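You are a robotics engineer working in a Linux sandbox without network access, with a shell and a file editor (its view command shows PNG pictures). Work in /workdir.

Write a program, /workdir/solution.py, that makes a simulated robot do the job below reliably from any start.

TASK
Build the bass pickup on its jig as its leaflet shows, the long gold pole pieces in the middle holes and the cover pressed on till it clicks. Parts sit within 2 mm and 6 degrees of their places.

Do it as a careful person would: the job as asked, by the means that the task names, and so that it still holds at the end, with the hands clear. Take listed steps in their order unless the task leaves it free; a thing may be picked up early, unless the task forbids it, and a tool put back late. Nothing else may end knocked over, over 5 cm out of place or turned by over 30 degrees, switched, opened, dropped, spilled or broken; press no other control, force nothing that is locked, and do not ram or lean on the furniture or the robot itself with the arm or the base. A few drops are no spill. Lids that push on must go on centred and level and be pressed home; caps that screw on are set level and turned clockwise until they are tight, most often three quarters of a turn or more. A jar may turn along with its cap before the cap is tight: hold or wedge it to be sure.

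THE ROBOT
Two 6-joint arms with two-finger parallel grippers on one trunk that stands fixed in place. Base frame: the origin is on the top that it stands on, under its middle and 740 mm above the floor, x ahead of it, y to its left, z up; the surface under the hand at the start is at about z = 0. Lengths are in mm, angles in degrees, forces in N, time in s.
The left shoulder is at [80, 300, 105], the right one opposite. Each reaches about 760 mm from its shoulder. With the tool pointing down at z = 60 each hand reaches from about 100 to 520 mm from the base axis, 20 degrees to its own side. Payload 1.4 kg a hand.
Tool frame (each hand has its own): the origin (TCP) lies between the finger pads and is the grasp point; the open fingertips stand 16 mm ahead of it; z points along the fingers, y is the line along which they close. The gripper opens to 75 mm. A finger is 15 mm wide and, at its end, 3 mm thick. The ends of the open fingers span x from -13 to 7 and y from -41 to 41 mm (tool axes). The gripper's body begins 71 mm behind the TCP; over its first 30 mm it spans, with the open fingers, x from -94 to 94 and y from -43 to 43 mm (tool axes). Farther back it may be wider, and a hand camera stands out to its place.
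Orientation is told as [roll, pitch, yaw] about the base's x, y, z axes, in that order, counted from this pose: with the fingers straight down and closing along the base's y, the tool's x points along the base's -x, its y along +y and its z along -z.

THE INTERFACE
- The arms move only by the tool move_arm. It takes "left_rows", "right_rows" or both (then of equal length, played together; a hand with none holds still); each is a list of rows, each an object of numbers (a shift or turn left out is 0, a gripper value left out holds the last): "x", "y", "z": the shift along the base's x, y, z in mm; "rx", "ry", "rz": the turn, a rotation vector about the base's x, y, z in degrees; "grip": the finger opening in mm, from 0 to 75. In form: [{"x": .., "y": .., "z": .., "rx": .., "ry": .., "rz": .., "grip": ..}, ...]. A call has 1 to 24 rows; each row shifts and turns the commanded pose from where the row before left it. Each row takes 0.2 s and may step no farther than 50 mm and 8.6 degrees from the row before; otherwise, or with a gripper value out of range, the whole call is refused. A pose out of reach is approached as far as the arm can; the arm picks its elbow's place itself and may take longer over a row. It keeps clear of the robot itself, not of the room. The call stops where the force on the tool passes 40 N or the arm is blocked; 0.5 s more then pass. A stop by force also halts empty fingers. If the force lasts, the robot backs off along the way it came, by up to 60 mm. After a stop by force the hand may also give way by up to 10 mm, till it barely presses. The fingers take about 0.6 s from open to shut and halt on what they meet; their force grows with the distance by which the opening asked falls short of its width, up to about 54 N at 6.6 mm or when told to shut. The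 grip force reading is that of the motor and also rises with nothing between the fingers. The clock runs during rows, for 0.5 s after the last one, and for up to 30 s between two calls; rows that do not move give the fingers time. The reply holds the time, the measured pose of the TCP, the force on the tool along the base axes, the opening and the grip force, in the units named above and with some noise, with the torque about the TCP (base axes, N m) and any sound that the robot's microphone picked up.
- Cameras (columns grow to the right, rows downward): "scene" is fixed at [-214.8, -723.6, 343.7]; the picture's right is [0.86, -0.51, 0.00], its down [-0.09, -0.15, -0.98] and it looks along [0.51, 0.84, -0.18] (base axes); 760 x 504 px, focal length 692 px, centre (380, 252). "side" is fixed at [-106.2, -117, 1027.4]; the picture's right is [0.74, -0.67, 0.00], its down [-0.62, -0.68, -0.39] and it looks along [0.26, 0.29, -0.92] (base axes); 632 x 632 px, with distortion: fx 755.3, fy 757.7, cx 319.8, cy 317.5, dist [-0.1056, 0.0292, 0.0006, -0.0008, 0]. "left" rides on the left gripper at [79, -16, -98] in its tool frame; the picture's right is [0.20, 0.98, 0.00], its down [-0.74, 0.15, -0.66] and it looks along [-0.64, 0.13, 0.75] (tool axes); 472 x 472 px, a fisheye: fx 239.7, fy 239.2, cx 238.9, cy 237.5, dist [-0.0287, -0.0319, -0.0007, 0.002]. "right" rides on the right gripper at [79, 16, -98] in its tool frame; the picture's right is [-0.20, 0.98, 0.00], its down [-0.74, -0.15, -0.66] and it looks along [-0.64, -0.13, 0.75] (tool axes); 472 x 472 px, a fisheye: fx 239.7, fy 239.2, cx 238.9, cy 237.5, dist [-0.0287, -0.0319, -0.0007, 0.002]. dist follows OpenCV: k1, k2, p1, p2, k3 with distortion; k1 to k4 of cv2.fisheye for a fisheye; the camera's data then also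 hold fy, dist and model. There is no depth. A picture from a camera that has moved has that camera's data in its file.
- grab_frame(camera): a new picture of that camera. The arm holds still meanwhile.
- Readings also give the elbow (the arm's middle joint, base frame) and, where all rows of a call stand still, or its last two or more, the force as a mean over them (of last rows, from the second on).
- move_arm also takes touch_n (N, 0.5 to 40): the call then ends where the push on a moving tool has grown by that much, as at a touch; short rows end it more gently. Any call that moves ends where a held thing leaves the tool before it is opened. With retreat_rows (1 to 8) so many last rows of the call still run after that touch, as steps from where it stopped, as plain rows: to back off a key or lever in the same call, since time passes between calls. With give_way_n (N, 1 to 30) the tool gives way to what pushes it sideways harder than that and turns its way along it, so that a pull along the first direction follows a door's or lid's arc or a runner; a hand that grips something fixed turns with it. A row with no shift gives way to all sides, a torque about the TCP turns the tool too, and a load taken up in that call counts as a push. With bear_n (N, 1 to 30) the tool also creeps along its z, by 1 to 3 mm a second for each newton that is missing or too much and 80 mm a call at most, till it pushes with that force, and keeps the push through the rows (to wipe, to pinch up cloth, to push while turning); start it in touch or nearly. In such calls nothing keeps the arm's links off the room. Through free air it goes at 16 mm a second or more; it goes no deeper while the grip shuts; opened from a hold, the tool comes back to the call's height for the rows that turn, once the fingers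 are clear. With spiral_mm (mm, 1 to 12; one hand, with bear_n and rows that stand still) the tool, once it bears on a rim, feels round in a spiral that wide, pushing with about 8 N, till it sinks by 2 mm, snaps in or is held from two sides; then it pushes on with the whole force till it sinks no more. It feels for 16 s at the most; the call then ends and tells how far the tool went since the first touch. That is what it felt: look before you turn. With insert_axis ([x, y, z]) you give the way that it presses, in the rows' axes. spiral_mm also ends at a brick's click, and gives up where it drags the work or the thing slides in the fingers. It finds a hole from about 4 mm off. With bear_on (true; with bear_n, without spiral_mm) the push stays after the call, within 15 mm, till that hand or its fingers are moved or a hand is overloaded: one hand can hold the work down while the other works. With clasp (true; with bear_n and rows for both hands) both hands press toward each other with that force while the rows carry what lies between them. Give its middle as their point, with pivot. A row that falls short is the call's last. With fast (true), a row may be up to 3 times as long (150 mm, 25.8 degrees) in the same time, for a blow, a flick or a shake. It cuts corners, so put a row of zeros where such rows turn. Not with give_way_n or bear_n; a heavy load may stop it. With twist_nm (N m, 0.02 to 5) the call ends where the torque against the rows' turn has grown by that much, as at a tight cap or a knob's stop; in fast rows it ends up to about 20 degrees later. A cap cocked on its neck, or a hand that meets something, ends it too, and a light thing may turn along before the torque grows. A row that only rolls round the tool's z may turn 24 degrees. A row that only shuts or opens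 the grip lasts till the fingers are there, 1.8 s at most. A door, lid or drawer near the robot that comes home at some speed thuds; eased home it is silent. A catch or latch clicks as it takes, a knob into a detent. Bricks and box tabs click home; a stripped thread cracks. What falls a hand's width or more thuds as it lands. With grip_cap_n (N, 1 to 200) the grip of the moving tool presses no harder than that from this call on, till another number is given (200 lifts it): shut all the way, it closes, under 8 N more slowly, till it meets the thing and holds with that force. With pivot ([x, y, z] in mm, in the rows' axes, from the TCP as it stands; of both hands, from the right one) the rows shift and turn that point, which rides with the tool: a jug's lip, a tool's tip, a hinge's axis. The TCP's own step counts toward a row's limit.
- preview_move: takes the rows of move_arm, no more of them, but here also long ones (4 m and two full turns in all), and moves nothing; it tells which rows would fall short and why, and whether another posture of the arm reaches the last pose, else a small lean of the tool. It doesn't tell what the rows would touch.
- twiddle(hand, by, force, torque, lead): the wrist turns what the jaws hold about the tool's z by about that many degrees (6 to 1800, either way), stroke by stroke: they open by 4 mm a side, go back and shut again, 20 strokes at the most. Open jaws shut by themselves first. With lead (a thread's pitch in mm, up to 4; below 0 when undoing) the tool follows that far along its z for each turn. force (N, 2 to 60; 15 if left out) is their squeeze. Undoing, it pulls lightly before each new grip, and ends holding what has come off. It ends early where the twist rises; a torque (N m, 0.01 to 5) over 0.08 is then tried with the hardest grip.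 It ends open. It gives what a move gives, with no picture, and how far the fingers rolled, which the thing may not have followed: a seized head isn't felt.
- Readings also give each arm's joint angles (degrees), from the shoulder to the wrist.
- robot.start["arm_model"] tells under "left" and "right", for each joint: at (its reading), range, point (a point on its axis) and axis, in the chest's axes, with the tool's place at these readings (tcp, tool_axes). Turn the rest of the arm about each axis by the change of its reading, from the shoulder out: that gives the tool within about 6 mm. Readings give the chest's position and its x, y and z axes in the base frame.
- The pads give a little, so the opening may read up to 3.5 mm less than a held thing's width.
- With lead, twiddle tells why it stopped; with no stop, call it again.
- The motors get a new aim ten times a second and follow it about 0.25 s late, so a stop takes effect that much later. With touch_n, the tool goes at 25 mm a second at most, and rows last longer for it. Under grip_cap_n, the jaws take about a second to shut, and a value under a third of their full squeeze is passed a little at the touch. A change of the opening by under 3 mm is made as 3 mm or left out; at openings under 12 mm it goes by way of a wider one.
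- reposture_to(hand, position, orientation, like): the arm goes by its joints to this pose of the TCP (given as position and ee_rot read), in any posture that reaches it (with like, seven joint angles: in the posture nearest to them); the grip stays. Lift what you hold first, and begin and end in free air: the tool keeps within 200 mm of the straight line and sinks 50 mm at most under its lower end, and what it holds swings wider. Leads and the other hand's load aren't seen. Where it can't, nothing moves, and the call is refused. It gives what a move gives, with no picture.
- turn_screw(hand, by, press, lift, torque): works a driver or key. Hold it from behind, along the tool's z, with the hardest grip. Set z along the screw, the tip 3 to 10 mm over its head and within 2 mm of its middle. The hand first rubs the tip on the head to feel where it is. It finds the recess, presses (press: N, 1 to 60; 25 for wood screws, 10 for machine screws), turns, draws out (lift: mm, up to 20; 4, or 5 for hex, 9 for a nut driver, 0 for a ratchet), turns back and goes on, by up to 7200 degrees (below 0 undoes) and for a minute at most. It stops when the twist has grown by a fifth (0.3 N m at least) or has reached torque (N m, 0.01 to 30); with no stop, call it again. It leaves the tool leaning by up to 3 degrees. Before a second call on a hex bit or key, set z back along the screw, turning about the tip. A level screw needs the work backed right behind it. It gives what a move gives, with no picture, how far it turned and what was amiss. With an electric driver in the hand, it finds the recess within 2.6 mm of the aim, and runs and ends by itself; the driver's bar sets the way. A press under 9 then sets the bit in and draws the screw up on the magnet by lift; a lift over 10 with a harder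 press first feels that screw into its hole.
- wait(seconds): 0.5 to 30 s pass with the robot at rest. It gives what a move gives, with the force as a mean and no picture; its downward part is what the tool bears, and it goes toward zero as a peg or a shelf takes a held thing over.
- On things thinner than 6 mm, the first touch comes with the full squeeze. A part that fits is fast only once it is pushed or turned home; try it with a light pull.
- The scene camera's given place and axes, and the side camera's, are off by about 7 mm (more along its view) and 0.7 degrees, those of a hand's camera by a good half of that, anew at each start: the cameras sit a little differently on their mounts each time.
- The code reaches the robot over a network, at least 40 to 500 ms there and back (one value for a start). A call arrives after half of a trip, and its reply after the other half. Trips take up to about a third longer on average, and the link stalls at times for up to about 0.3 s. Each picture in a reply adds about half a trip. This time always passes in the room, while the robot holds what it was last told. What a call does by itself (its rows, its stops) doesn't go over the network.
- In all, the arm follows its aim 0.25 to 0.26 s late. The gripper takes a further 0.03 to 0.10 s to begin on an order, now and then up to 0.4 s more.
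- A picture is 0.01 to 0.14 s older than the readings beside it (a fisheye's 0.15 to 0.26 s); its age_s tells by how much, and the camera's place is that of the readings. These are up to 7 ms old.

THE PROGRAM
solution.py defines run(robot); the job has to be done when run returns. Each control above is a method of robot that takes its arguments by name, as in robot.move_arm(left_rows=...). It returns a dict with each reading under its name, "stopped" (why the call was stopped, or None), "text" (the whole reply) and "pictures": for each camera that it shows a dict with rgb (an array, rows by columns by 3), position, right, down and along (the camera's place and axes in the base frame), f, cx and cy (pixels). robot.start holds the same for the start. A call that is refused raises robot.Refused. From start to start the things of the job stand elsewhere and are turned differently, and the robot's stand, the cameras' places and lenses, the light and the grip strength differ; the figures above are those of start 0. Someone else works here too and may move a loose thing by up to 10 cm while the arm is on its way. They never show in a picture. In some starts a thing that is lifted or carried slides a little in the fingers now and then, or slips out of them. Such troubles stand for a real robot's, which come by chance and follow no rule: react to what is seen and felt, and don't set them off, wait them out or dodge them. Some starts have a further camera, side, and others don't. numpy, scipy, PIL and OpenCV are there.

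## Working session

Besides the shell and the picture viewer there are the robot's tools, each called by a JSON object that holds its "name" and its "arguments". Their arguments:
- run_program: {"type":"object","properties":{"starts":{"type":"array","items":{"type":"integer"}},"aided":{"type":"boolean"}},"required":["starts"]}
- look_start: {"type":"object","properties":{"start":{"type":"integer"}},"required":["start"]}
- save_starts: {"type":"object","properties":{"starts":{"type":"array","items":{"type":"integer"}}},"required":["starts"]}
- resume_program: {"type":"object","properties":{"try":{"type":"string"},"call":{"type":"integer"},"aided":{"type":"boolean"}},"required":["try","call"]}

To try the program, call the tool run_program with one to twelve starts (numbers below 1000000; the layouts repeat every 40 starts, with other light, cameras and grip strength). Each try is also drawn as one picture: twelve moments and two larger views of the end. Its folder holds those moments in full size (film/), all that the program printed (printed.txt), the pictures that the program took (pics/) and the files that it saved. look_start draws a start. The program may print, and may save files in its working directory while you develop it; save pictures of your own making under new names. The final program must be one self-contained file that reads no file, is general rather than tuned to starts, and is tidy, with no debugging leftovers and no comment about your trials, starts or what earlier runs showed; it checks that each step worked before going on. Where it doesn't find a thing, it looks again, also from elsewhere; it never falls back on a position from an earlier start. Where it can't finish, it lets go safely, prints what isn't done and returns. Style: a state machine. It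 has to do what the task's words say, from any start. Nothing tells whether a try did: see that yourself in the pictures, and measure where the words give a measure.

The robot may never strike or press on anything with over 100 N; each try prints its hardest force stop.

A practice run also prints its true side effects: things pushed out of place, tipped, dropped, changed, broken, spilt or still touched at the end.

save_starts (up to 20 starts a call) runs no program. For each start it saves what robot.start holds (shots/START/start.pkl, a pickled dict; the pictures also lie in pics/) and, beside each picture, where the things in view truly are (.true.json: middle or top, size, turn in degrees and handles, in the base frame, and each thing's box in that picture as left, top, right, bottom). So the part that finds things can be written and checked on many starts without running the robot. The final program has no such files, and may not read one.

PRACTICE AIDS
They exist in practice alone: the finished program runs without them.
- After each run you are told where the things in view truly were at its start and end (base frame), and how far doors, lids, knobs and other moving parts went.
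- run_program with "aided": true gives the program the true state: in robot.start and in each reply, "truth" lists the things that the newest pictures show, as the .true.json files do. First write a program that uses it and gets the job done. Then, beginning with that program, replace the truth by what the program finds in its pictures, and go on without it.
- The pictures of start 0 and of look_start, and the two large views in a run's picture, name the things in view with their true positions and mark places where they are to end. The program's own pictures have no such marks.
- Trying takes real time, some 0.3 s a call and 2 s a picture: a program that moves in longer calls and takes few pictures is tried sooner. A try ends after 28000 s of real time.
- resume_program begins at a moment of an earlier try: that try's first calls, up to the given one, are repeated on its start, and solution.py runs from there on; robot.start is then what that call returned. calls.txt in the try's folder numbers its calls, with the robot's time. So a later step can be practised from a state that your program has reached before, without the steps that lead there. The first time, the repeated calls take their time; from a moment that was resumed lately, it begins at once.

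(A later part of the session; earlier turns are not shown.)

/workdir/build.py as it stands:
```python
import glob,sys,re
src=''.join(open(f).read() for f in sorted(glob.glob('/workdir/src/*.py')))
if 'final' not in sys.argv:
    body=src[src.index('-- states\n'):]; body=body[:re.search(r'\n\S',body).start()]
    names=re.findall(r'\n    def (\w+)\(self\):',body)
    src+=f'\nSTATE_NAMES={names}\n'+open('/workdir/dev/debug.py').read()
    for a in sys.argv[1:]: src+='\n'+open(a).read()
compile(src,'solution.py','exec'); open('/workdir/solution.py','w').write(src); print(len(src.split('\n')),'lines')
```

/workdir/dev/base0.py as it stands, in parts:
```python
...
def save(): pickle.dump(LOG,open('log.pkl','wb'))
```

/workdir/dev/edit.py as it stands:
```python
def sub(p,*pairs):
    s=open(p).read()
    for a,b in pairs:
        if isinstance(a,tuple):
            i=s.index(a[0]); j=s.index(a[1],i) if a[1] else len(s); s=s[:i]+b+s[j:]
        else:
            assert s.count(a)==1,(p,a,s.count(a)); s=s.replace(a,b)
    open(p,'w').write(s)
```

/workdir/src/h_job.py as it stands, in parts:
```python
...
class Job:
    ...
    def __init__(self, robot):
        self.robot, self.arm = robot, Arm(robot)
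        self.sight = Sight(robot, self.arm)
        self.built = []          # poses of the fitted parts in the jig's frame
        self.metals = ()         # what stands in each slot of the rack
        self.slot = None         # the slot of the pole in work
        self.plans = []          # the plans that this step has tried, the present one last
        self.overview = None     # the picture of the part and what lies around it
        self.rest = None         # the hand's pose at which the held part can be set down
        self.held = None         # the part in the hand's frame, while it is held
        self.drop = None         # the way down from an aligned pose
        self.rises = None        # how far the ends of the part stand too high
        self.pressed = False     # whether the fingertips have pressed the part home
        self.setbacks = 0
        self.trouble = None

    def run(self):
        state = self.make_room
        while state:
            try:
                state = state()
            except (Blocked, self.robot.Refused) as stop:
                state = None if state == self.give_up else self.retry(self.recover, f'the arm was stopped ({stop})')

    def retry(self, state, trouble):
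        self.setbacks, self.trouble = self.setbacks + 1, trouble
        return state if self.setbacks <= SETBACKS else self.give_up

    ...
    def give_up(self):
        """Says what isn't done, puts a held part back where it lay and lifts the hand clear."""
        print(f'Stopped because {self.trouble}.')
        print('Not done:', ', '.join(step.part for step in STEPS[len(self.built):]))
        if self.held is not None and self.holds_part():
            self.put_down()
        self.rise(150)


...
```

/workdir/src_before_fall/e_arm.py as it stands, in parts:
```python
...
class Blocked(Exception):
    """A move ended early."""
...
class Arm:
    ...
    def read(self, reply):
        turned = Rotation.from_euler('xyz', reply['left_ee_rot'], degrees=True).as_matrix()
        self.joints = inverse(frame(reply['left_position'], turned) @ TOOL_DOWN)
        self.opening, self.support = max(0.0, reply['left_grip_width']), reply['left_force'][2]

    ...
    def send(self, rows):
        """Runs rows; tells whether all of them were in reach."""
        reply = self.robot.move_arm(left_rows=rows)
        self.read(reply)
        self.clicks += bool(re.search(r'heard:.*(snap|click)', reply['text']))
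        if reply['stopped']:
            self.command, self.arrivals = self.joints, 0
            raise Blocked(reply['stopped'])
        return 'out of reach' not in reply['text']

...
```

View /workdir/pics/a.png

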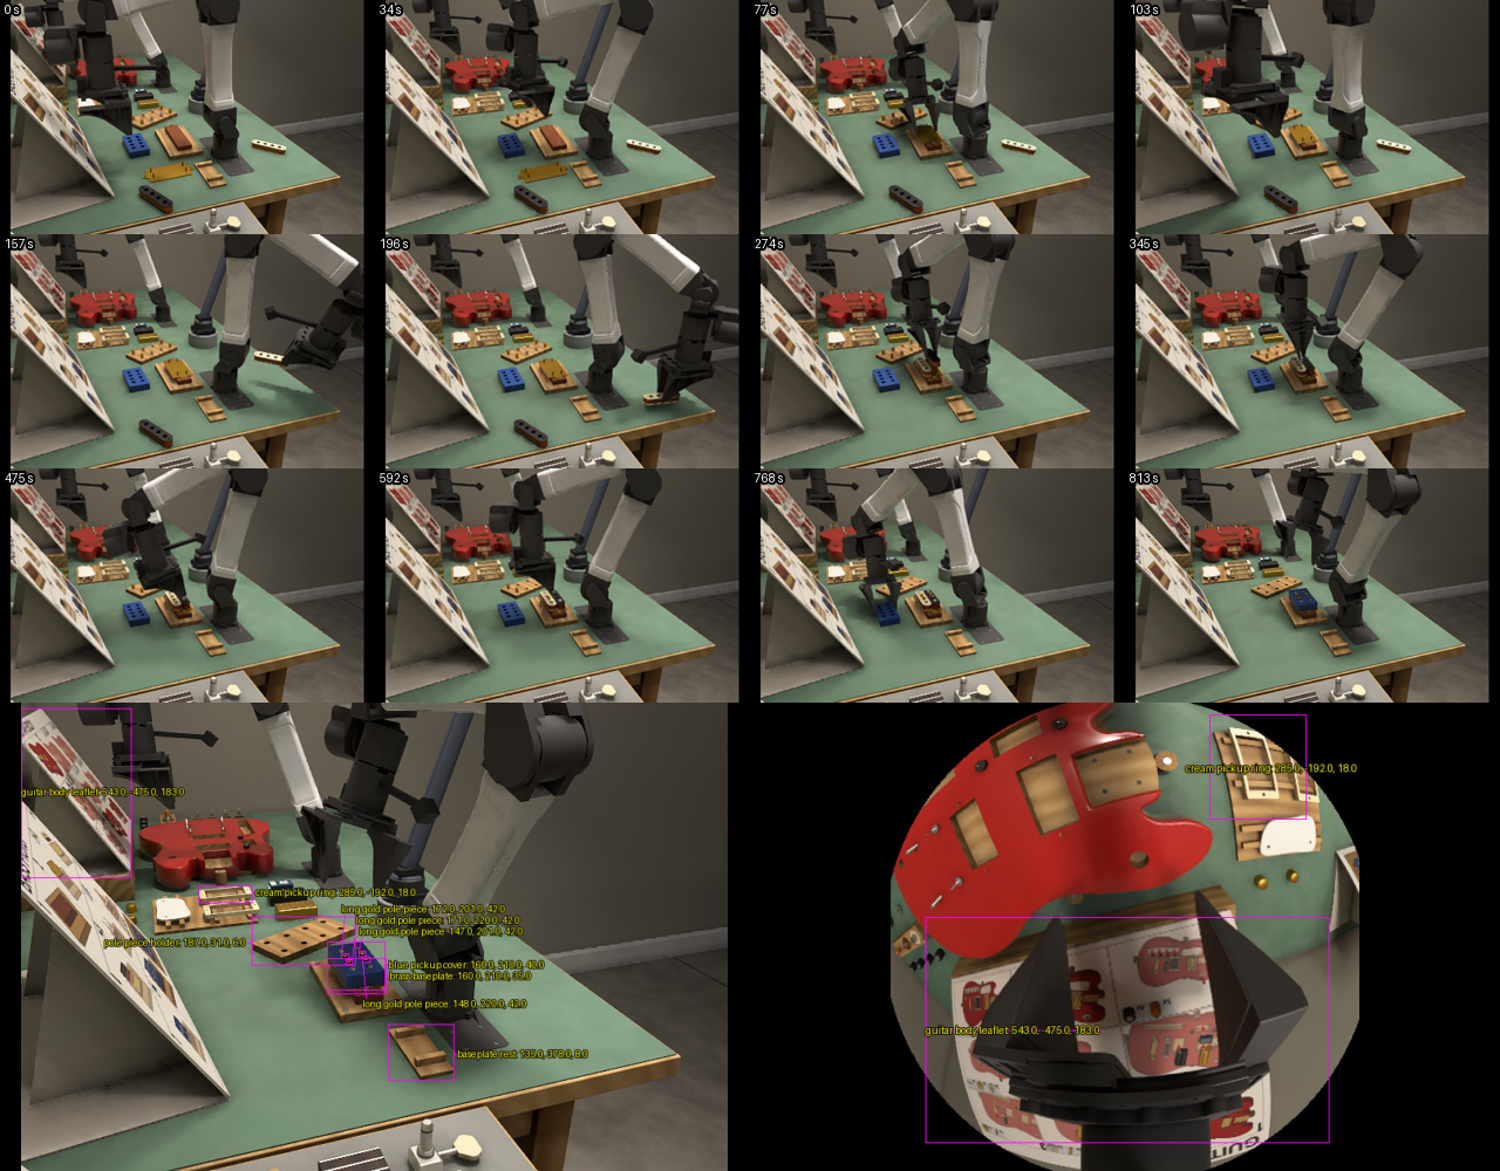

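```bash
cd /workdir && cp solution.py sol_041.py && python - <<'E'
exec(open('dev/edit.py').read())
sub('src/h_job.py',
("""        self.setbacks, self.trouble = self.setbacks + 1, trouble
""","""        print(f'Setback: {trouble}.')
        self.setbacks += 1
"""),
("        self.trouble = None\n",""),
("        print(f'Stopped because {self.trouble}.')\n",""),
("f'the arm was stopped ({stop})')","str(stop))"))
sub('src/e_arm.py',("raise Blocked(reply['stopped'])","raise Blocked(reply['stopped'].split(';')[0])"))
E
sed -n '/    def run/,/what the job knows/p;/def lose/,/def ends/p' src/h_job.py; python build.py final
```

```text
    def run(self):
        state = self.make_room
        while state:
            try:
                state = state()
            except (Blocked, self.robot.Refused) as stop:
                state = None if state == self.give_up else self.retry(self.recover, str(stop))

    def retry(self, state, trouble):
        print(f'Setback: {trouble}.')
        self.setbacks += 1
        return state if self.setbacks <= SETBACKS else self.give_up

    # ------------------------------------------------------------------ what the job knows
    def lose(self, pose):
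        """Notes that the part has left the fingers at `pose`."""
        if self.is_pole:
            self.setbacks = SETBACKS
        else:
            self.sight.expect(self.step.part, pose)

    def ends(self, seat, pose):
1475 lines
```

{"name": "run_program", "arguments": {"starts": [513,514,515,516,518,519,521,522,523,524,525,557]}}

```text
start 513: the program ran to its end; ended at 680 s after 361 calls; force stops 0; side effects: none; picture: runs/042_start513/film.png
truly, at the start (base frame, mm): brass baseplate middle [280.0, 326.0, 18.0], turned -67.0 degrees; black coil middle [297.0, 259.0, 8.0], turned -102.0 degrees; cream coil middle [406.0, 300.0, 8.0], turned -71.0 degrees; short silver pole piece middle [220.0, -85.0, 16.0], turned -111.0 degrees; long gold pole piece middle [310.0, -75.0, 17.0], turned -111.0 degrees; long gold pole piece middle [198.0, -31.0, 17.0], turned -111.0 degrees; short silver pole piece middle [258.0, -99.0, 16.0], turned -111.0 degrees; short silver pole piece middle [273.0, -60.0, 16.0], turned -111.0 degrees; long gold pole piece middle [183.0, -70.0, 17.0], turned -111.0 degrees; long gold pole piece middle [295.0, -114.0, 17.0], turned -111.0 degrees; short silver pole piece middle [236.0, -46.0, 16.0], turned -111.0 degrees; blue pickup cover middle [374.0, 157.0, 9.0], turned -92.0 degrees; cream pickup ring middle [385.0, -292.0, 18.0], turned -90.0 degrees; ribbed parts board middle [430.0, -250.0, 7.0], turned -90.0 degrees; cream pickup ring middle [385.0, -208.0, 18.0], turned -90.0 degrees; white pickguard middle [481.0, -248.0, 16.0], turned -90.0 degrees
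truly, at the end (base frame, mm): brass baseplate middle [260.0, 110.0, 35.0], turned -90.0 degrees; black coil middle [248.0, 110.0, 39.0], turned 90.0 degrees; cream coil middle [271.0, 111.0, 39.0], turned -90.0 degrees; short silver pole piece middle [248.0, 82.0, 40.0], turned -134.0 degrees; long gold pole piece middle [272.0, 120.0, 42.0], turned -60.0 degrees; long gold pole piece middle [248.0, 120.0, 42.0], turned -45.0 degrees; short silver pole piece middle [272.0, 82.0, 40.0], turned -46.0 degrees; short silver pole piece middle [271.0, 139.0, 40.0], turned -60.0 degrees; long gold pole piece middle [248.0, 101.0, 42.0], turned -45.0 degrees; long gold pole piece middle [271.0, 101.0, 42.0], turned -60.0 degrees; short silver pole piece middle [248.0, 139.0, 40.0], turned -45.0 degrees; blue pickup cover middle [260.0, 110.0, 40.0], turned -90.0 degrees; cream pickup ring middle [385.0, -292.0, 18.0], turned -90.0 degrees; preamp battery middle [275.0, -325.0, 9.0], turned 0.0 degrees; black pickup middle [275.0, -260.0, 10.0], turned -90.0 degrees; ribbed parts board middle [430.0, -250.0, 7.0], turned -90.0 degrees
Setback: the silver pole did not go in.
Setback: the gold pole did not go in.

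start 514: the program ran to its end; ended at 681 s after 336 calls; force stops 0; side effects: none; picture: runs/042_start514/film.png
truly, at the start (base frame, mm): brass baseplate middle [87.0, 124.0, 23.0], turned 154.0 degrees; black coil middle [353.0, 241.0, 8.0], turned 33.0 degrees; cream coil middle [94.0, 146.0, 8.0], turned -120.0 degrees; short silver pole piece middle [200.0, -90.0, 16.0], turned -78.0 degrees; long gold pole piece middle [269.0, -32.0, 17.0], turned -78.0 degrees; long gold pole piece middle [152.0, -58.0, 17.0], turned -78.0 degrees; short silver pole piece middle [239.0, -82.0, 16.0], turned -78.0 degrees; short silver pole piece middle [230.0, -41.0, 16.0], turned -78.0 degrees; long gold pole piece middle [161.0, -99.0, 17.0], turned -78.0 degrees; long gold pole piece middle [278.0, -73.0, 17.0], turned -78.0 degrees; short silver pole piece middle [191.0, -49.0, 16.0], turned -78.0 degrees; blue pickup cover middle [401.0, 68.0, 9.0], turned -86.0 degrees; cream pickup ring middle [385.0, -292.0, 18.0], turned -90.0 degrees; ribbed parts board middle [430.0, -250.0, 7.0], turned -90.0 degrees; cream pickup ring middle [385.0, -208.0, 18.0], turned -90.0 degrees; white pickguard middle [481.0, -248.0, 16.0], turned -90.0 degrees
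truly, at the end (base frame, mm): brass baseplate middle [260.0, 110.0, 35.0], turned 90.0 degrees; black coil middle [248.0, 110.0, 39.0], turned -90.0 degrees; cream coil middle [272.0, 110.0, 39.0], turned -90.0 degrees; short silver pole piece middle [272.0, 138.0, 40.0], turned -14.0 degrees; long gold pole piece middle [247.0, 100.0, 42.0], turned -104.0 degrees; long gold pole piece middle [272.0, 100.0, 42.0], turned 1.0 degrees; short silver pole piece middle [247.0, 138.0, 40.0], turned -12.0 degrees; short silver pole piece middle [247.0, 81.0, 40.0], turned -103.0 degrees; long gold pole piece middle [272.0, 119.0, 42.0], turned 1.0 degrees; long gold pole piece middle [247.0, 119.0, 42.0], turned -13.0 degrees; short silver pole piece middle [272.0, 81.0, 40.0], turned -11.0 degrees; blue pickup cover middle [260.0, 110.0, 40.0], turned -90.0 degrees; cream pickup ring middle [385.0, -292.0, 18.0], turned -90.0 degrees; preamp battery middle [275.0, -325.0, 9.0], turned 0.0 degrees; black pickup middle [275.0, -260.0, 10.0], turned -90.0 degrees; ribbed parts board middle [430.0, -250.0, 7.0], turned -90.0 degrees
Setback: the silver pole did not go in.

start 515: the program ran to its end; ended at 620 s after 361 calls; force stops 0; side effects: none; picture: runs/042_start515/film.png
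truly, at the start (base frame, mm): brass baseplate middle [312.0, 220.0, 7.0], turned 144.0 degrees; black coil middle [122.0, 168.0, 8.0], turned 95.0 degrees; cream coil middle [363.0, 282.0, 8.0], turned -90.0 degrees; short silver pole piece middle [196.0, -36.0, 16.0], turned -107.0 degrees; long gold pole piece middle [284.0, -19.0, 17.0], turned -107.0 degrees; long gold pole piece middle [170.0, 16.0, 17.0], turned -107.0 degrees; short silver pole piece middle [234.0, -47.0, 16.0], turned -107.0 degrees; short silver pole piece middle [246.0, -7.0, 16.0], turned -107.0 degrees; long gold pole piece middle [157.0, -24.0, 17.0], turned -107.0 degrees; long gold pole piece middle [272.0, -59.0, 17.0], turned -107.0 degrees; short silver pole piece middle [208.0, 5.0, 16.0], turned -107.0 degrees; blue pickup cover middle [354.0, 76.0, 9.0], turned -88.0 degrees; cream pickup ring middle [385.0, -292.0, 18.0], turned -90.0 degrees; ribbed parts board middle [430.0, -250.0, 7.0], turned -90.0 degrees; cream pickup ring middle [385.0, -208.0, 18.0], turned -90.0 degrees; white pickguard middle [481.0, -248.0, 16.0], turned -90.0 degrees
truly, at the end (base frame, mm): brass baseplate middle [260.0, 110.0, 35.0], turned 90.0 degrees; black coil middle [247.0, 109.0, 39.0], turned 90.0 degrees; cream coil middle [272.0, 109.0, 39.0], turned -90.0 degrees; short silver pole piece middle [247.0, 81.0, 40.0], turned -44.0 degrees; long gold pole piece middle [271.0, 119.0, 42.0], turned -59.0 degrees; long gold pole piece middle [247.0, 119.0, 42.0], turned -44.0 degrees; short silver pole piece middle [272.0, 81.0, 40.0], turned -45.0 degrees; short silver pole piece middle [272.0, 138.0, 40.0], turned -58.0 degrees; long gold pole piece middle [247.0, 100.0, 42.0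], turned -45.0 degrees; long gold pole piece middle [272.0, 100.0, 42.0], turned -59.0 degrees; short silver pole piece middle [247.0, 138.0, 40.0], turned -45.0 degrees; blue pickup cover middle [260.0, 110.0, 40.0], turned -90.0 degrees; cream pickup ring middle [385.0, -292.0, 18.0], turned -90.0 degrees; preamp battery middle [275.0, -325.0, 9.0], turned 0.0 degrees; black pickup middle [275.0, -260.0, 10.0], turned -90.0 degrees; ribbed parts board middle [430.0, -250.0, 7.0], turned -90.0 degrees
Setback: the silver pole did not go in.

start 516: the program ran to its end; ended at 702 s after 372 calls; force stops 0; side effects: none; picture: runs/042_start516/film.png
truly, at the start (base frame, mm): brass baseplate middle [176.0, 403.0, 19.0], turned 74.0 degrees; black coil middle [430.0, 370.0, 8.0], turned -86.0 degrees; cream coil middle [316.0, 506.0, 8.0], turned -65.0 degrees; short silver pole piece middle [157.0, 140.0, 16.0], turned -98.0 degrees; long gold pole piece middle [242.0, 171.0, 17.0], turned -98.0 degrees; long gold pole piece middle [123.0, 187.0, 17.0], turned -98.0 degrees; short silver pole piece middle [197.0, 135.0, 16.0], turned -98.0 degrees; short silver pole piece middle [202.0, 177.0, 16.0], turned -98.0 degrees; long gold pole piece middle [118.0, 146.0, 17.0], turned -98.0 degrees; long gold pole piece middle [236.0, 130.0, 17.0], turned -98.0 degrees; short silver pole piece middle [163.0, 182.0, 16.0], turned -98.0 degrees; blue pickup cover middle [393.0, 224.0, 9.0], turned -76.0 degrees; bass pickup leaflet middle [575.0, 326.0, 133.0], turned -85.0 degrees; cream pickup ring middle [385.0, -92.0, 18.0], turned -90.0 degrees; preamp battery middle [275.0, -125.0, 9.0], turned 0.0 degrees; guitar body leaflet middle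 [643.0, -375.0, 183.0], turned -90.0 degrees
truly, at the end (base frame, mm): brass baseplate middle [260.0, 310.0, 35.0], turned 90.0 degrees; black coil middle [247.0, 310.0, 39.0], turned -90.0 degrees; cream coil middle [271.0, 310.0, 39.0], turned -90.0 degrees; short silver pole piece middle [247.0, 282.0, 40.0], turned -45.0 degrees; long gold pole piece middle [271.0, 319.0, 42.0], turned -59.0 degrees; long gold pole piece middle [247.0, 319.0, 42.0], turned -90.0 degrees; short silver pole piece middle [271.0, 281.0, 40.0], turned -45.0 degrees; short silver pole piece middle [271.0, 339.0, 40.0], turned -59.0 degrees; long gold pole piece middle [247.0, 300.0, 42.0], turned -60.0 degrees; long gold pole piece middle [271.0, 300.0, 42.0], turned -60.0 degrees; short silver pole piece middle [247.0, 339.0, 40.0], turned -76.0 degrees; blue pickup cover middle [260.0, 310.0, 40.0], turned 90.0 degrees; baseplate rest middle [132.0, 405.0, 8.0], turned -59.0 degrees; pole piece holder middle [180.0, 157.0, 6.0], turned -98.0 degrees; guitar body leaflet middle [643.0, -375.0, 183.0], turned -90.0 degrees; preamp battery middle [275.0, -125.0, 9.0], turned 0.0 degrees
Setback: the silver pole did not go in.
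Setback: the silver pole did not go in.
Setback: the silver pole did not go in.
Setback: the gold pole did not go in.

start 518: the program ran to its end; ended at 600 s after 331 calls; force stops 0; side effects: none; picture: runs/042_start518/film.png
truly, at the start (base frame, mm): brass baseplate middle [274.0, 270.0, 22.0], turned 27.0 degrees; black coil middle [255.0, 282.0, 8.0], turned -88.0 degrees; cream coil middle [328.0, 319.0, 8.0], turned 150.0 degrees; short silver pole piece middle [181.0, -55.0, 16.0], turned -90.0 degrees; long gold pole piece middle [261.0, -13.0, 17.0], turned -90.0 degrees; long gold pole piece middle [141.0, -13.0, 17.0], turned -90.0 degrees; short silver pole piece middle [221.0, -55.0, 16.0], turned -90.0 degrees; short silver pole piece middle [221.0, -13.0, 16.0], turned -90.0 degrees; long gold pole piece middle [141.0, -55.0, 17.0], turned -90.0 degrees; long gold pole piece middle [261.0, -55.0, 17.0], turned -90.0 degrees; short silver pole piece middle [181.0, -13.0, 16.0], turned -90.0 degrees; blue pickup cover middle [410.0, 74.0, 9.0], turned -94.0 degrees; cream pickup ring middle [385.0, -292.0, 18.0], turned -90.0 degrees; ribbed parts board middle [430.0, -250.0, 7.0], turned -90.0 degrees; cream pickup ring middle [385.0, -208.0, 18.0], turned -90.0 degrees; white pickguard middle [481.0, -248.0, 16.0], turned -90.0 degrees
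truly, at the end (base frame, mm): brass baseplate middle [260.0, 110.0, 35.0], turned -90.0 degrees; black coil middle [248.0, 110.0, 39.0], turned -90.0 degrees; cream coil middle [273.0, 110.0, 39.0], turned 90.0 degrees; short silver pole piece middle [273.0, 139.0, 40.0], turned -14.0 degrees; long gold pole piece middle [248.0, 101.0, 42.0], turned -120.0 degrees; long gold pole piece middle [273.0, 101.0, 42.0], turned -13.0 degrees; short silver pole piece middle [248.0, 139.0, 40.0], turned -31.0 degrees; short silver pole piece middle [248.0, 82.0, 40.0], turned -121.0 degrees; long gold pole piece middle [273.0, 120.0, 42.0], turned -14.0 degrees; long gold pole piece middle [248.0, 120.0, 42.0], turned -31.0 degrees; short silver pole piece middle [273.0, 82.0, 40.0], turned -105.0 degrees; blue pickup cover middle [261.0, 110.0, 40.0], turned -90.0 degrees; cream pickup ring middle [385.0, -292.0, 18.0], turned -90.0 degrees; preamp battery middle [275.0, -325.0, 9.0], turned 0.0 degrees; black pickup middle [275.0, -260.0, 10.0], turned -90.0 degrees; ribbed parts board middle [430.0, -250.0, 7.0], turned -90.0 degrees
Setback: stopped in row 6 (left hand): the held thing left the tool.

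start 519: the program ran to its end; ended at 752 s after 425 calls; force stops 0; side effects: none; picture: runs/042_start519/film.png
truly, at the start (base frame, mm): brass baseplate middle [274.0, 436.0, 7.0], turned -18.0 degrees; black coil middle [-52.0, 303.0, 8.0], turned -1.0 degrees; cream coil middle [32.0, 155.0, 8.0], turned -56.0 degrees; short silver pole piece middle [183.0, -8.0, 16.0], turned -63.0 degrees; long gold pole piece middle [235.0, 67.0, 17.0], turned -63.0 degrees; long gold pole piece middle [128.0, 11.0, 17.0], turned -63.0 degrees; short silver pole piece middle [219.0, 11.0, 16.0], turned -63.0 degrees; short silver pole piece middle [199.0, 48.0, 16.0], turned -63.0 degrees; long gold pole piece middle [148.0, -26.0, 17.0], turned -63.0 degrees; long gold pole piece middle [254.0, 29.0, 17.0], turned -63.0 degrees; short silver pole piece middle [164.0, 30.0, 16.0], turned -63.0 degrees; blue pickup cover middle [247.0, 208.0, 9.0], turned -90.0 degrees; knurled cap nut middle [451.0, -195.0, 8.0], turned -90.0 degrees; white pickguard middle [381.0, -148.0, 16.0], turned -90.0 degrees; bass pickup leaflet middle [479.0, 207.0, 133.0], turned -84.0 degrees; cream pickup ring middle [285.0, -192.0, 18.0], turned -90.0 degrees
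truly, at the end (base frame, mm): brass baseplate middle [160.0, 211.0, 35.0], turned 90.0 degrees; black coil middle [147.0, 210.0, 39.0], turned 90.0 degrees; cream coil middle [171.0, 211.0, 39.0], turned -90.0 degrees; short silver pole piece middle [172.0, 239.0, 40.0], turned -89.0 degrees; long gold pole piece middle [147.0, 201.0, 42.0], turned -14.0 degrees; long gold pole piece middle [171.0, 201.0, 42.0], turned 13.0 degrees; short silver pole piece middle [147.0, 239.0, 40.0], turned -44.0 degrees; short silver pole piece middle [147.0, 182.0, 40.0], turned 2.0 degrees; long gold pole piece middle [172.0, 220.0, 42.0], turned 14.0 degrees; long gold pole piece middle [147.0, 220.0, 42.0], turned -12.0 degrees; short silver pole piece middle [172.0, 182.0, 40.0], turned 0.0 degrees; blue pickup cover middle [160.0, 210.0, 40.0], turned -90.0 degrees; guitar body leaflet middle [549.0, -476.0, 183.0], turned -91.0 degrees; baseplate rest middle [135.0, 378.0, 8.0], turned -90.0 degrees; cream pickup ring middle [285.0, -192.0, 18.0], turned -90.0 degrees; pole piece holder middle [191.0, 18.0, 6.0], turned -63.0 degrees
Setback: the gold pole did not go in.
Setback: the gold pole did not go in.

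start 521: the program ran to its end; ended at 667 s after 356 calls; force stops 0; side effects: none; picture: runs/042_start521/film.png
truly, at the start (base frame, mm): brass baseplate middle [212.0, 317.0, 17.0], turned 150.0 degrees; black coil middle [109.0, 20.0, 8.0], turned 84.0 degrees; cream coil middle [381.0, 241.0, 8.0], turned -79.0 degrees; short silver pole piece middle [339.0, -75.0, 16.0], turned -73.0 degrees; long gold pole piece middle [403.0, -11.0, 17.0], turned -73.0 degrees; long gold pole piece middle [288.0, -47.0, 17.0], turned -73.0 degrees; short silver pole piece middle [377.0, -63.0, 16.0], turned -73.0 degrees; short silver pole piece middle [365.0, -23.0, 16.0], turned -73.0 degrees; long gold pole piece middle [301.0, -87.0, 17.0], turned -73.0 degrees; long gold pole piece middle [415.0, -51.0, 17.0], turned -73.0 degrees; short silver pole piece middle [326.0, -35.0, 16.0], turned -73.0 degrees; blue pickup cover middle [380.0, 114.0, 9.0], turned -124.0 degrees; cream pickup ring middle [385.0, -292.0, 18.0], turned -90.0 degrees; ribbed parts board middle [430.0, -250.0, 7.0], turned -90.0 degrees; cream pickup ring middle [385.0, -208.0, 18.0], turned -90.0 degrees; white pickguard middle [481.0, -248.0, 16.0], turned -90.0 degrees
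truly, at the end (base frame, mm): brass baseplate middle [260.0, 111.0, 35.0], turned 90.0 degrees; black coil middle [248.0, 110.0, 39.0], turned 90.0 degrees; cream coil middle [272.0, 111.0, 39.0], turned -90.0 degrees; short silver pole piece middle [272.0, 139.0, 40.0], turned -13.0 degrees; long gold pole piece middle [248.0, 101.0, 42.0], turned -121.0 degrees; long gold pole piece middle [272.0, 101.0, 42.0], turned -13.0 degrees; short silver pole piece middle [248.0, 139.0, 40.0], turned -15.0 degrees; short silver pole piece middle [248.0, 82.0, 40.0], turned -121.0 degrees; long gold pole piece middle [272.0, 120.0, 42.0], turned -14.0 degrees; long gold pole piece middle [248.0, 120.0, 42.0], turned -31.0 degrees; short silver pole piece middle [272.0, 82.0, 40.0], turned -104.0 degrees; blue pickup cover middle [260.0, 111.0, 40.0], turned 90.0 degrees; cream pickup ring middle [385.0, -292.0, 18.0], turned -90.0 degrees; preamp battery middle [275.0, -325.0, 9.0], turned 0.0 degrees; ribbed parts board middle [430.0, -250.0, 7.0], turned -90.0 degrees; black pickup middle [275.0, -260.0, 10.0], turned -90.0 degrees
Setback: the silver pole did not go in.

start 522: the program ran to its end; ended at 725 s after 354 calls; force stops 0; side effects: none; picture: runs/042_start522/film.png
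truly, at the start (base frame, mm): brass baseplate middle [55.0, 483.0, 22.0], turned -52.0 degrees; black coil middle [75.0, 494.0, 8.0], turned -101.0 degrees; cream coil middle [412.0, 596.0, 8.0], turned -124.0 degrees; short silver pole piece middle [235.0, 231.0, 16.0], turned -115.0 degrees; long gold pole piece middle [325.0, 235.0, 17.0], turned -115.0 degrees; long gold pole piece middle [216.0, 286.0, 17.0], turned -115.0 degrees; short silver pole piece middle [272.0, 214.0, 16.0], turned -115.0 degrees; short silver pole piece middle [289.0, 252.0, 16.0], turned -115.0 degrees; long gold pole piece middle [199.0, 247.0, 17.0], turned -115.0 degrees; long gold pole piece middle [308.0, 197.0, 17.0], turned -115.0 degrees; short silver pole piece middle [253.0, 269.0, 16.0], turned -115.0 degrees; blue pickup cover middle [401.0, 434.0, 9.0], turned -66.0 degrees; pole piece holder middle [262.0, 241.0, 6.0], turned -115.0 degrees; bass pickup leaflet middle [588.0, 378.0, 133.0], turned -95.0 degrees; cream pickup ring middle [385.0, 92.0, 18.0], turned -90.0 degrees; guitar body leaflet middle [643.0, -275.0, 183.0], turned -90.0 degrees
truly, at the end (base frame, mm): brass baseplate middle [260.0, 410.0, 35.0], turned -90.0 degrees; black coil middle [248.0, 409.0, 39.0], turned -90.0 degrees; cream coil middle [272.0, 410.0, 39.0], turned -90.0 degrees; short silver pole piece middle [248.0, 381.0, 40.0], turned -121.0 degrees; long gold pole piece middle [273.0, 420.0, 42.0], turned -103.0 degrees; long gold pole piece middle [248.0, 419.0, 42.0], turned -165.0 degrees; short silver pole piece middle [272.0, 381.0, 40.0], turned -90.0 degrees; short silver pole piece middle [273.0, 438.0, 40.0], turned -104.0 degrees; long gold pole piece middle [249.0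, 400.0, 42.0], turned -134.0 degrees; long gold pole piece middle [272.0, 400.0, 42.0], turned -90.0 degrees; short silver pole piece middle [248.0, 438.0, 40.0], turned -135.0 degrees; blue pickup cover middle [260.0, 410.0, 40.0], turned 90.0 degrees; pole piece holder middle [261.0, 241.0, 6.0], turned -115.0 degrees; baseplate rest middle [235.0, 578.0, 8.0], turned -90.0 degrees; guitar bridge middle [280.0, -540.0, 8.0], turned -90.0 degrees; guitar body leaflet middle [643.0, -275.0, 183.0], turned -90.0 degrees
Setback: the black coil did not go in.
Setback: the silver pole did not go in.
Setback: the gold pole did not go in.

start 523: the program ran to its end; ended at 623 s after 321 calls; force stops 0; side effects: none; picture: runs/042_start523/film.png
truly, at the start (base frame, mm): brass baseplate middle [380.0, 224.0, 23.0], turned 166.0 degrees; black coil middle [134.0, 138.0, 8.0], turned -163.0 degrees; cream coil middle [395.0, 228.0, 8.0], turned -156.0 degrees; short silver pole piece middle [341.0, -83.0, 16.0], turned -99.0 degrees; long gold pole piece middle [426.0, -54.0, 17.0], turned -99.0 degrees; long gold pole piece middle [307.0, -36.0, 17.0], turned -99.0 degrees; short silver pole piece middle [380.0, -89.0, 16.0], turned -99.0 degrees; short silver pole piece middle [387.0, -48.0, 16.0], turned -99.0 degrees; long gold pole piece middle [301.0, -77.0, 17.0], turned -99.0 degrees; long gold pole piece middle [420.0, -95.0, 17.0], turned -99.0 degrees; short silver pole piece middle [347.0, -42.0, 16.0], turned -99.0 degrees; blue pickup cover middle [358.0, 60.0, 9.0], turned 96.0 degrees; cream pickup ring middle [385.0, -292.0, 18.0], turned -90.0 degrees; ribbed parts board middle [430.0, -250.0, 7.0], turned -90.0 degrees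; cream pickup ring middle [385.0, -208.0, 18.0], turned -90.0 degrees; white pickguard middle [481.0, -248.0, 16.0], turned -90.0 degrees
truly, at the end (base frame, mm): brass baseplate middle [260.0, 110.0, 35.0], turned 90.0 degrees; black coil middle [247.0, 111.0, 39.0], turned 90.0 degrees; cream coil middle [271.0, 110.0, 39.0], turned 90.0 degrees; short silver pole piece middle [271.0, 139.0, 40.0], turned -44.0 degrees; long gold pole piece middle [247.0, 101.0, 42.0], turned -59.0 degrees; long gold pole piece middle [271.0, 101.0, 42.0], turned -45.0 degrees; short silver pole piece middle [248.0, 139.0, 40.0], turned -45.0 degrees; short silver pole piece middle [248.0, 82.0, 40.0], turned -150.0 degrees; long gold pole piece middle [271.0, 120.0, 42.0], turned -45.0 degrees; long gold pole piece middle [248.0, 120.0, 42.0], turned -60.0 degrees; short silver pole piece middle [271.0, 82.0, 40.0], turned -45.0 degrees; blue pickup cover middle [260.0, 110.0, 40.0], turned 90.0 degrees; cream pickup ring middle [385.0, -292.0, 18.0], turned -90.0 degrees; preamp battery middle [275.0, -325.0, 9.0], turned 0.0 degrees; black pickup middle [275.0, -260.0, 10.0], turned -90.0 degrees; ribbed parts board middle [430.0, -250.0, 7.0], turned -90.0 degrees

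start 524: the program ran to its end; ended at 853 s after 381 calls; force stops 0; side effects: none; picture: runs/042_start524/film.png
truly, at the start (base frame, mm): brass baseplate middle [351.0, 55.0, 25.0], turned 158.0 degrees; black coil middle [155.0, 224.0, 8.0], turned -73.0 degrees; cream coil middle [379.0, 215.0, 8.0], turned 144.0 degrees; short silver pole piece middle [317.0, -96.0, 16.0], turned -70.0 degrees; long gold pole piece middle [378.0, -29.0, 17.0], turned -70.0 degrees; long gold pole piece middle [265.0, -71.0, 17.0], turned -70.0 degrees; short silver pole piece middle [355.0, -82.0, 16.0], turned -70.0 degrees; short silver pole piece middle [340.0, -43.0, 16.0], turned -70.0 degrees; long gold pole piece middle [280.0, -110.0, 17.0], turned -70.0 degrees; long gold pole piece middle [392.0, -68.0, 17.0], turned -70.0 degrees; short silver pole piece middle [303.0, -57.0, 16.0], turned -70.0 degrees; blue pickup cover middle [379.0, 105.0, 9.0], turned -94.0 degrees; cream pickup ring middle [385.0, -292.0, 18.0], turned -90.0 degrees; ribbed parts board middle [430.0, -250.0, 7.0], turned -90.0 degrees; cream pickup ring middle [385.0, -208.0, 18.0], turned -90.0 degrees; white pickguard middle [481.0, -248.0, 16.0], turned -90.0 degrees
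truly, at the end (base frame, mm): brass baseplate middle [260.0, 110.0, 35.0], turned 90.0 degrees; black coil middle [248.0, 110.0, 39.0], turned -90.0 degrees; cream coil middle [272.0, 110.0, 39.0], turned 90.0 degrees; short silver pole piece middle [272.0, 139.0, 40.0], turned -15.0 degrees; long gold pole piece middle [248.0, 101.0, 42.0], turned -105.0 degrees; long gold pole piece middle [272.0, 100.0, 42.0], turned -57.0 degrees; short silver pole piece middle [248.0, 138.0, 40.0], turned -14.0 degrees; short silver pole piece middle [248.0, 82.0, 40.0], turned -105.0 degrees; long gold pole piece middle [272.0, 120.0, 42.0], turned -103.0 degrees; long gold pole piece middle [248.0, 120.0, 42.0], turned -15.0 degrees; short silver pole piece middle [272.0, 82.0, 40.0], turned -103.0 degrees; blue pickup cover middle [260.0, 110.0, 40.0], turned -90.0 degrees; cream pickup ring middle [385.0, -292.0, 18.0], turned -90.0 degrees; preamp battery middle [275.0, -325.0, 9.0], turned 0.0 degrees; black pickup middle [275.0, -260.0, 10.0], turned -90.0 degrees; ribbed parts board middle [430.0, -250.0, 7.0], turned -90.0 degrees

start 525: the program ran to its end; ended at 639 s after 338 calls; force stops 0; side effects: none; picture: runs/042_start525/film.png
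truly, at the start (base frame, mm): brass baseplate middle [417.0, 74.0, 26.0], turned 70.0 degrees; black coil middle [112.0, 149.0, 8.0], turned -106.0 degrees; cream coil middle [375.0, 316.0, 8.0], turned -114.0 degrees; short silver pole piece middle [243.0, -98.0, 16.0], turned -81.0 degrees; long gold pole piece middle [315.0, -44.0, 17.0], turned -81.0 degrees; long gold pole piece middle [197.0, -62.0, 17.0], turned -81.0 degrees; short silver pole piece middle [282.0, -91.0, 16.0], turned -81.0 degrees; short silver pole piece middle [276.0, -50.0, 16.0], turned -81.0 degrees; long gold pole piece middle [203.0, -104.0, 17.0], turned -81.0 degrees; long gold pole piece middle [322.0, -85.0, 17.0], turned -81.0 degrees; short silver pole piece middle [236.0, -56.0, 16.0], turned -81.0 degrees; blue pickup cover middle [397.0, 91.0, 9.0], turned -73.0 degrees; cream pickup ring middle [385.0, -292.0, 18.0], turned -90.0 degrees; ribbed parts board middle [430.0, -250.0, 7.0], turned -90.0 degrees; cream pickup ring middle [385.0, -208.0, 18.0], turned -90.0 degrees; white pickguard middle [481.0, -248.0, 16.0], turned -90.0 degrees
truly, at the end (base frame, mm): brass baseplate middle [260.0, 110.0, 35.0], turned 90.0 degrees; black coil middle [248.0, 110.0, 39.0], turned -90.0 degrees; cream coil middle [272.0, 110.0, 39.0], turned 90.0 degrees; short silver pole piece middle [272.0, 138.0, 40.0], turned -13.0 degrees; long gold pole piece middle [248.0, 100.0, 42.0], turned -30.0 degrees; long gold pole piece middle [272.0, 101.0, 42.0], turned -14.0 degrees; short silver pole piece middle [248.0, 138.0, 40.0], turned -34.0 degrees; short silver pole piece middle [248.0, 81.0, 40.0], turned -33.0 degrees; long gold pole piece middle [272.0, 119.0, 42.0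], turned -15.0 degrees; long gold pole piece middle [248.0, 119.0, 42.0], turned -34.0 degrees; short silver pole piece middle [272.0, 81.0, 40.0], turned -30.0 degrees; blue pickup cover middle [260.0, 110.0, 40.0], turned -90.0 degrees; cream pickup ring middle [385.0, -292.0, 18.0], turned -90.0 degrees; preamp battery middle [275.0, -325.0, 9.0], turned 0.0 degrees; black pickup middle [275.0, -260.0, 10.0], turned -90.0 degrees; ribbed parts board middle [430.0, -250.0, 7.0], turned -90.0 degrees
Setback: the silver pole did not go in.

start 557: the program ran to its end; ended at 669 s after 370 calls; force stops 0; side effects: none; picture: runs/042_start557/film.png
truly, at the start (base frame, mm): brass baseplate middle [312.0, 350.0, 7.0], turned 82.0 degrees; black coil middle [104.0, 90.0, 8.0], turned 155.0 degrees; cream coil middle [194.0, 149.0, 8.0], turned 98.0 degrees; short silver pole piece middle [202.0, -73.0, 16.0], turned -76.0 degrees; long gold pole piece middle [270.0, -13.0, 17.0], turned -76.0 degrees; long gold pole piece middle [153.0, -42.0, 17.0], turned -76.0 degrees; short silver pole piece middle [241.0, -64.0, 16.0], turned -76.0 degrees; short silver pole piece middle [231.0, -23.0, 16.0], turned -76.0 degrees; long gold pole piece middle [164.0, -83.0, 17.0], turned -76.0 degrees; long gold pole piece middle [280.0, -54.0, 17.0], turned -76.0 degrees; short silver pole piece middle [192.0, -33.0, 16.0], turned -76.0 degrees; blue pickup cover middle [378.0, 94.0, 9.0], turned 123.0 degrees; cream pickup ring middle [385.0, -292.0, 18.0], turned -90.0 degrees; ribbed parts board middle [430.0, -250.0, 7.0], turned -90.0 degrees; cream pickup ring middle [385.0, -208.0, 18.0], turned -90.0 degrees; white pickguard middle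 [481.0, -248.0, 16.0], turned -90.0 degrees
truly, at the end (base frame, mm): brass baseplate middle [260.0, 110.0, 35.0], turned -90.0 degrees; black coil middle [248.0, 111.0, 39.0], turned 90.0 degrees; cream coil middle [272.0, 110.0, 39.0], turned 90.0 degrees; short silver pole piece middle [272.0, 138.0, 40.0], turned -13.0 degrees; long gold pole piece middle [248.0, 101.0, 42.0], turned -104.0 degrees; long gold pole piece middle [272.0, 101.0, 42.0], turned 0.0 degrees; short silver pole piece middle [248.0, 139.0, 40.0], turned -14.0 degrees; short silver pole piece middle [248.0, 82.0, 40.0], turned -104.0 degrees; long gold pole piece middle [272.0, 120.0, 42.0], turned 0.0 degrees; long gold pole piece middle [248.0, 120.0, 42.0], turned -14.0 degrees; short silver pole piece middle [272.0, 81.0, 40.0], turned -13.0 degrees; blue pickup cover middle [260.0, 110.0, 40.0], turned 90.0 degrees; cream pickup ring middle [385.0, -292.0, 18.0], turned -90.0 degrees; preamp battery middle [275.0, -325.0, 9.0], turned 0.0 degrees; black pickup middle [275.0, -260.0, 10.0], turned -90.0 degrees; ribbed parts board middle [430.0, -250.0, 7.0], turned -90.0 degrees
Setback: the gold pole did not go in.
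```

```bash
cd /workdir && ls runs/042_start519/film runs/042_start519/pics | head -30; python - <<'E'
import pickle,glob,json,numpy as np
for s in range(300,340):
    try: d=pickle.load(open(f'shots/{s}/start.pkl','rb'))
    except Exception as e: continue
    L=None
    for f in glob.glob(f'shots/{s}/pics/*.true.json'):
        for t in json.load(open(f))['things']:
            if t['name']=='guitar body leaflet': L=t
    print(s%40, d['right_position'], L and (L['centre'],L['size'],L['yaw']))
E
```

```text
runs/042_start519/film:
00_0s.png
01_31s.png
02_74s.png
03_97s.png
04_125s.png
05_186s.png
06_237s.png
07_329s.png
08_407s.png
09_506s.png
10_695s.png
11_752s.png

runs/042_start519/pics:
000_left.json
000_left.png
000_right.json
000_right.png
000_scene.json
000_scene.png
000_side.json
000_side.png
003_left.json
003_left.png
004_left.json
004_left.png
007_left.json
007_left.png
010_left.json
20 [401.6, -294.1, 122.4] None
21 [399.7, -293.0, 123.2] None
22 [399.1, -292.7, 122.7] ([643.0, -275.0, 183.0], [420.0, 193.0, 265.0], -90.0)
23 [400.7, -292.3, 122.3] ([643.0, -375.0, 183.0], [420.0, 193.0, 265.0], -90.0)
24 [398.9, -292.1, 122.2] None
25 [400.3, -293.0, 122.9] None
26 [399.9, -292.6, 122.5] None
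27 [400.2, -292.3, 122.3] None
28 [398.4, -293.2, 124.7] None
29 [400.3, -292.1, 123.2] None
30 [399.4, -292.7, 122.7] None
31 [399.6, -293.1, 122.3] None
32 [400.2, -293.5, 122.6] None
33 [400.3, -293.4, 123.6] None
34 [400.7, -292.3, 122.4] None
35 [399.6, -292.0, 122.6] None
36 [398.9, -292.0, 122.5] ([643.0, -375.0, 183.0], [420.0, 193.0, 265.0], -90.0)
37 [398.7, -292.4, 122.4] None
38 [399.7, -292.2, 122.2] None
39 [400.4, -292.4, 125.6] None
1 [397.7, -291.7, 125.3] None
2 [401.1, -292.4, 122.3] ([643.0, -275.0, 183.0], [420.0, 193.0, 265.0], -90.0)
3 [398.3, -292.2, 125.7] None
4 [399.8, -293.4, 123.3] None
5 [400.5, -292.6, 122.4] None
6 [400.2, -292.5, 121.9] None
7 [400.1, -292.6, 122.7] None
8 [400.1, -292.7, 122.1] None
9 [399.5, -292.4, 122.5] None
10 [400.0, -292.1, 123.1] None
11 [400.1, -292.6, 121.8] None
12 [398.8, -293.0, 123.3] None
13 [400.3, -292.4, 122.2] None
14 [399.2, -292.6, 121.8] None
15 [399.7, -293.5, 122.1] None
16 [399.5, -292.5, 122.0] None
17 [399.9, -292.7, 122.4] None
18 [400.2, -292.8, 121.9] None
19 [398.5, -292.8, 124.0] None
```

```bash
cd /workdir && python - <<'E'
from PIL import Image
fs=['runs/042_start519/film/00_0s.png','runs/042_start519/film/01_31s.png','runs/042_start519/pics/000_scene.png','runs/042_start519/pics/000_right.png']
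ims=[Image.open(f).convert('RGB') for f in fs]; print([i.size for i in ims])
M=Image.new('RGB',(1520,1010))
for k,i in enumerate(ims): M.paste(i,((k%2)*760,(k//2)*505))
M.save('pics/a.png')
E
```

```text
[(640, 400), (640, 400), (760, 504), (472, 472)]
```

View /workdir/pics/a.png

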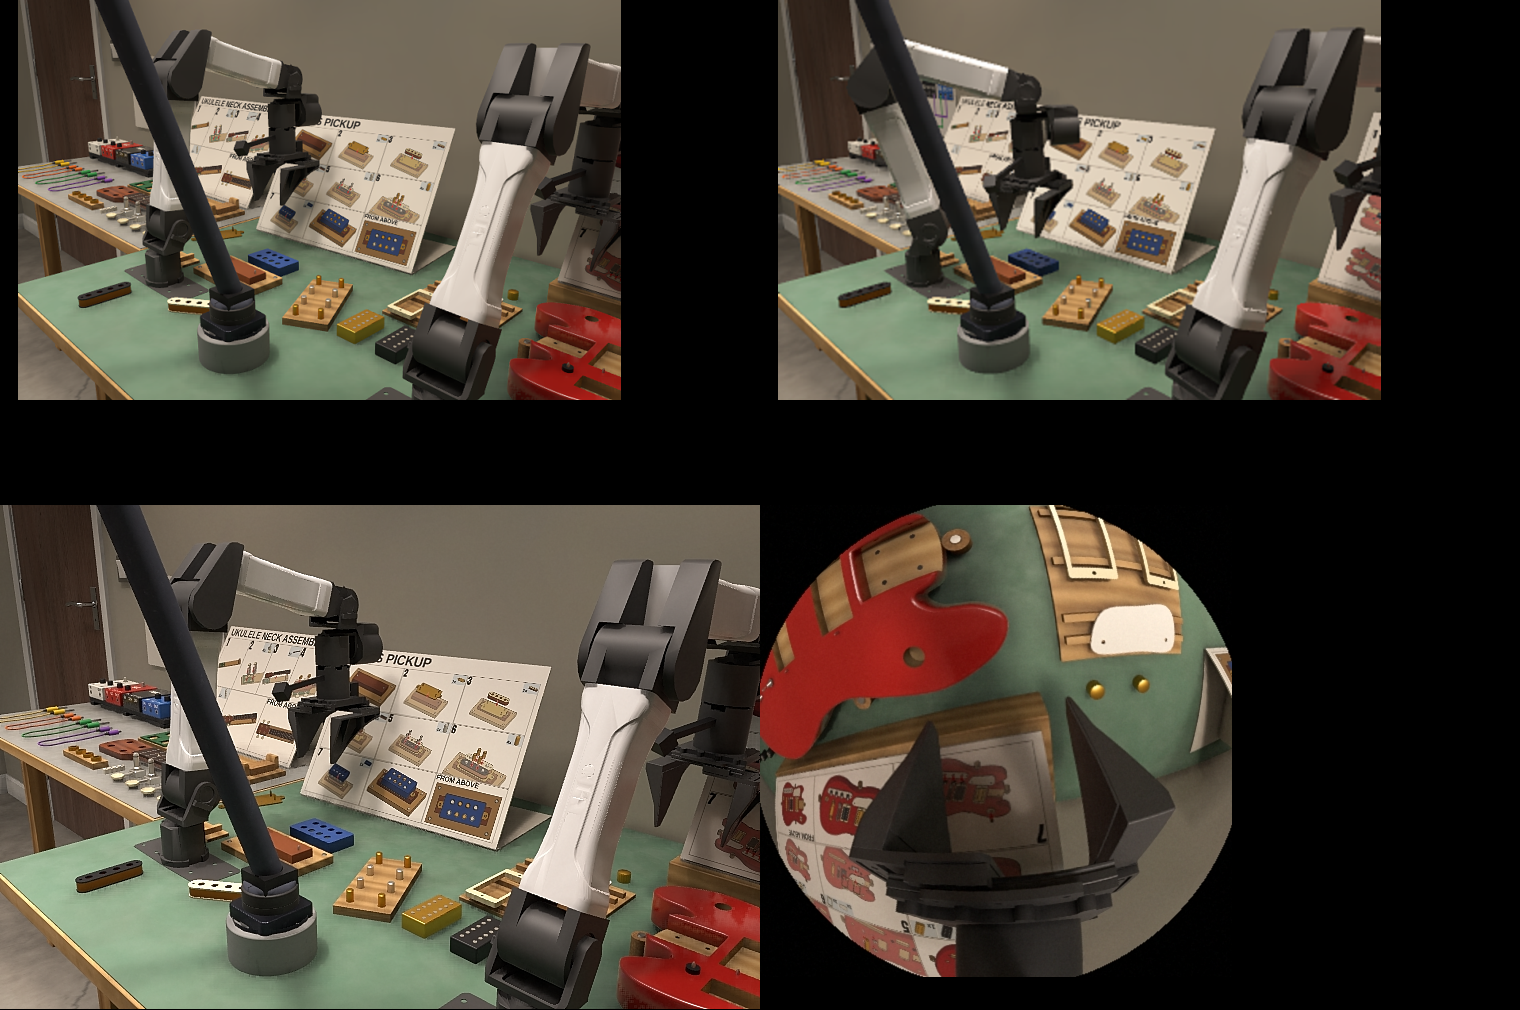

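```bash
cd /workdir && cp solution.py sol_042.py && cat > solution.py <<'E'
def run(robot):
    print(robot.start['right_position'], robot.start['right_force'])
    r = robot.wait(seconds=3)
    print(r['right_position'], r['right_force'])
E
```

```text
(no output)
```

{"name": "run_program", "arguments": {"starts": [519]}}

```text
start 519: the program ran to its end; ended at 4 s after 1 calls; force stops 0; side effects: none; picture: runs/043_start519/film.png
truly, at the start (base frame, mm): brass baseplate middle [274.0, 436.0, 7.0], turned -18.0 degrees; black coil middle [-52.0, 303.0, 8.0], turned -1.0 degrees; cream coil middle [32.0, 155.0, 8.0], turned -56.0 degrees; short silver pole piece middle [183.0, -8.0, 16.0], turned -63.0 degrees; long gold pole piece middle [235.0, 67.0, 17.0], turned -63.0 degrees; long gold pole piece middle [128.0, 11.0, 17.0], turned -63.0 degrees; short silver pole piece middle [219.0, 11.0, 16.0], turned -63.0 degrees; short silver pole piece middle [199.0, 48.0, 16.0], turned -63.0 degrees; long gold pole piece middle [148.0, -26.0, 17.0], turned -63.0 degrees; long gold pole piece middle [254.0, 29.0, 17.0], turned -63.0 degrees; short silver pole piece middle [164.0, 30.0, 16.0], turned -63.0 degrees; blue pickup cover middle [247.0, 208.0, 9.0], turned -90.0 degrees; knurled cap nut middle [451.0, -195.0, 8.0], turned -90.0 degrees; white pickguard middle [381.0, -148.0, 16.0], turned -90.0 degrees; bass pickup leaflet middle [479.0, 207.0, 133.0], turned -84.0 degrees; cream pickup ring middle [285.0, -192.0, 18.0], turned -90.0 degrees
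truly, at the end (base frame, mm): brass baseplate middle [274.0, 436.0, 7.0], turned -18.0 degrees; black coil middle [-52.0, 303.0, 8.0], turned -1.0 degrees; cream coil middle [32.0, 155.0, 8.0], turned -56.0 degrees; short silver pole piece middle [183.0, -8.0, 16.0], turned -63.0 degrees; long gold pole piece middle [235.0, 67.0, 17.0], turned -63.0 degrees; long gold pole piece middle [128.0, 11.0, 17.0], turned -63.0 degrees; short silver pole piece middle [219.0, 11.0, 16.0], turned -63.0 degrees; short silver pole piece middle [199.0, 48.0, 16.0], turned -63.0 degrees; long gold pole piece middle [148.0, -26.0, 17.0], turned -63.0 degrees; long gold pole piece middle [254.0, 29.0, 17.0], turned -63.0 degrees; short silver pole piece middle [164.0, 30.0, 16.0], turned -63.0 degrees; blue pickup cover middle [247.0, 208.0, 9.0], turned -90.0 degrees; knurled cap nut middle [451.0, -195.0, 8.0], turned -90.0 degrees; white pickguard middle [381.0, -148.0, 16.0], turned -90.0 degrees; bass pickup leaflet middle [479.0, 207.0, 133.0], turned -84.0 degrees; cream pickup ring middle [285.0, -192.0, 18.0], turned -90.0 degrees
[400.2, -292.4, 125.2] [0.6, -0.4, -0.3]
[400.3, -292.0, 125.1] [-0.5, 1.0, -0.2]
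```

```bash
cd /workdir && cat > solution.py <<'E'
def run(robot):
    for rows in ([{'x': -8}], [{'x': -12}], [{'x': -25, 'z': 15}], [{'y': -25, 'z': 10}] * 3):
        r = robot.move_arm(right_rows=rows)
        print(r['right_position'], r['right_ee_rot'], r['right_force'])
E
```

```text
(no output)
```

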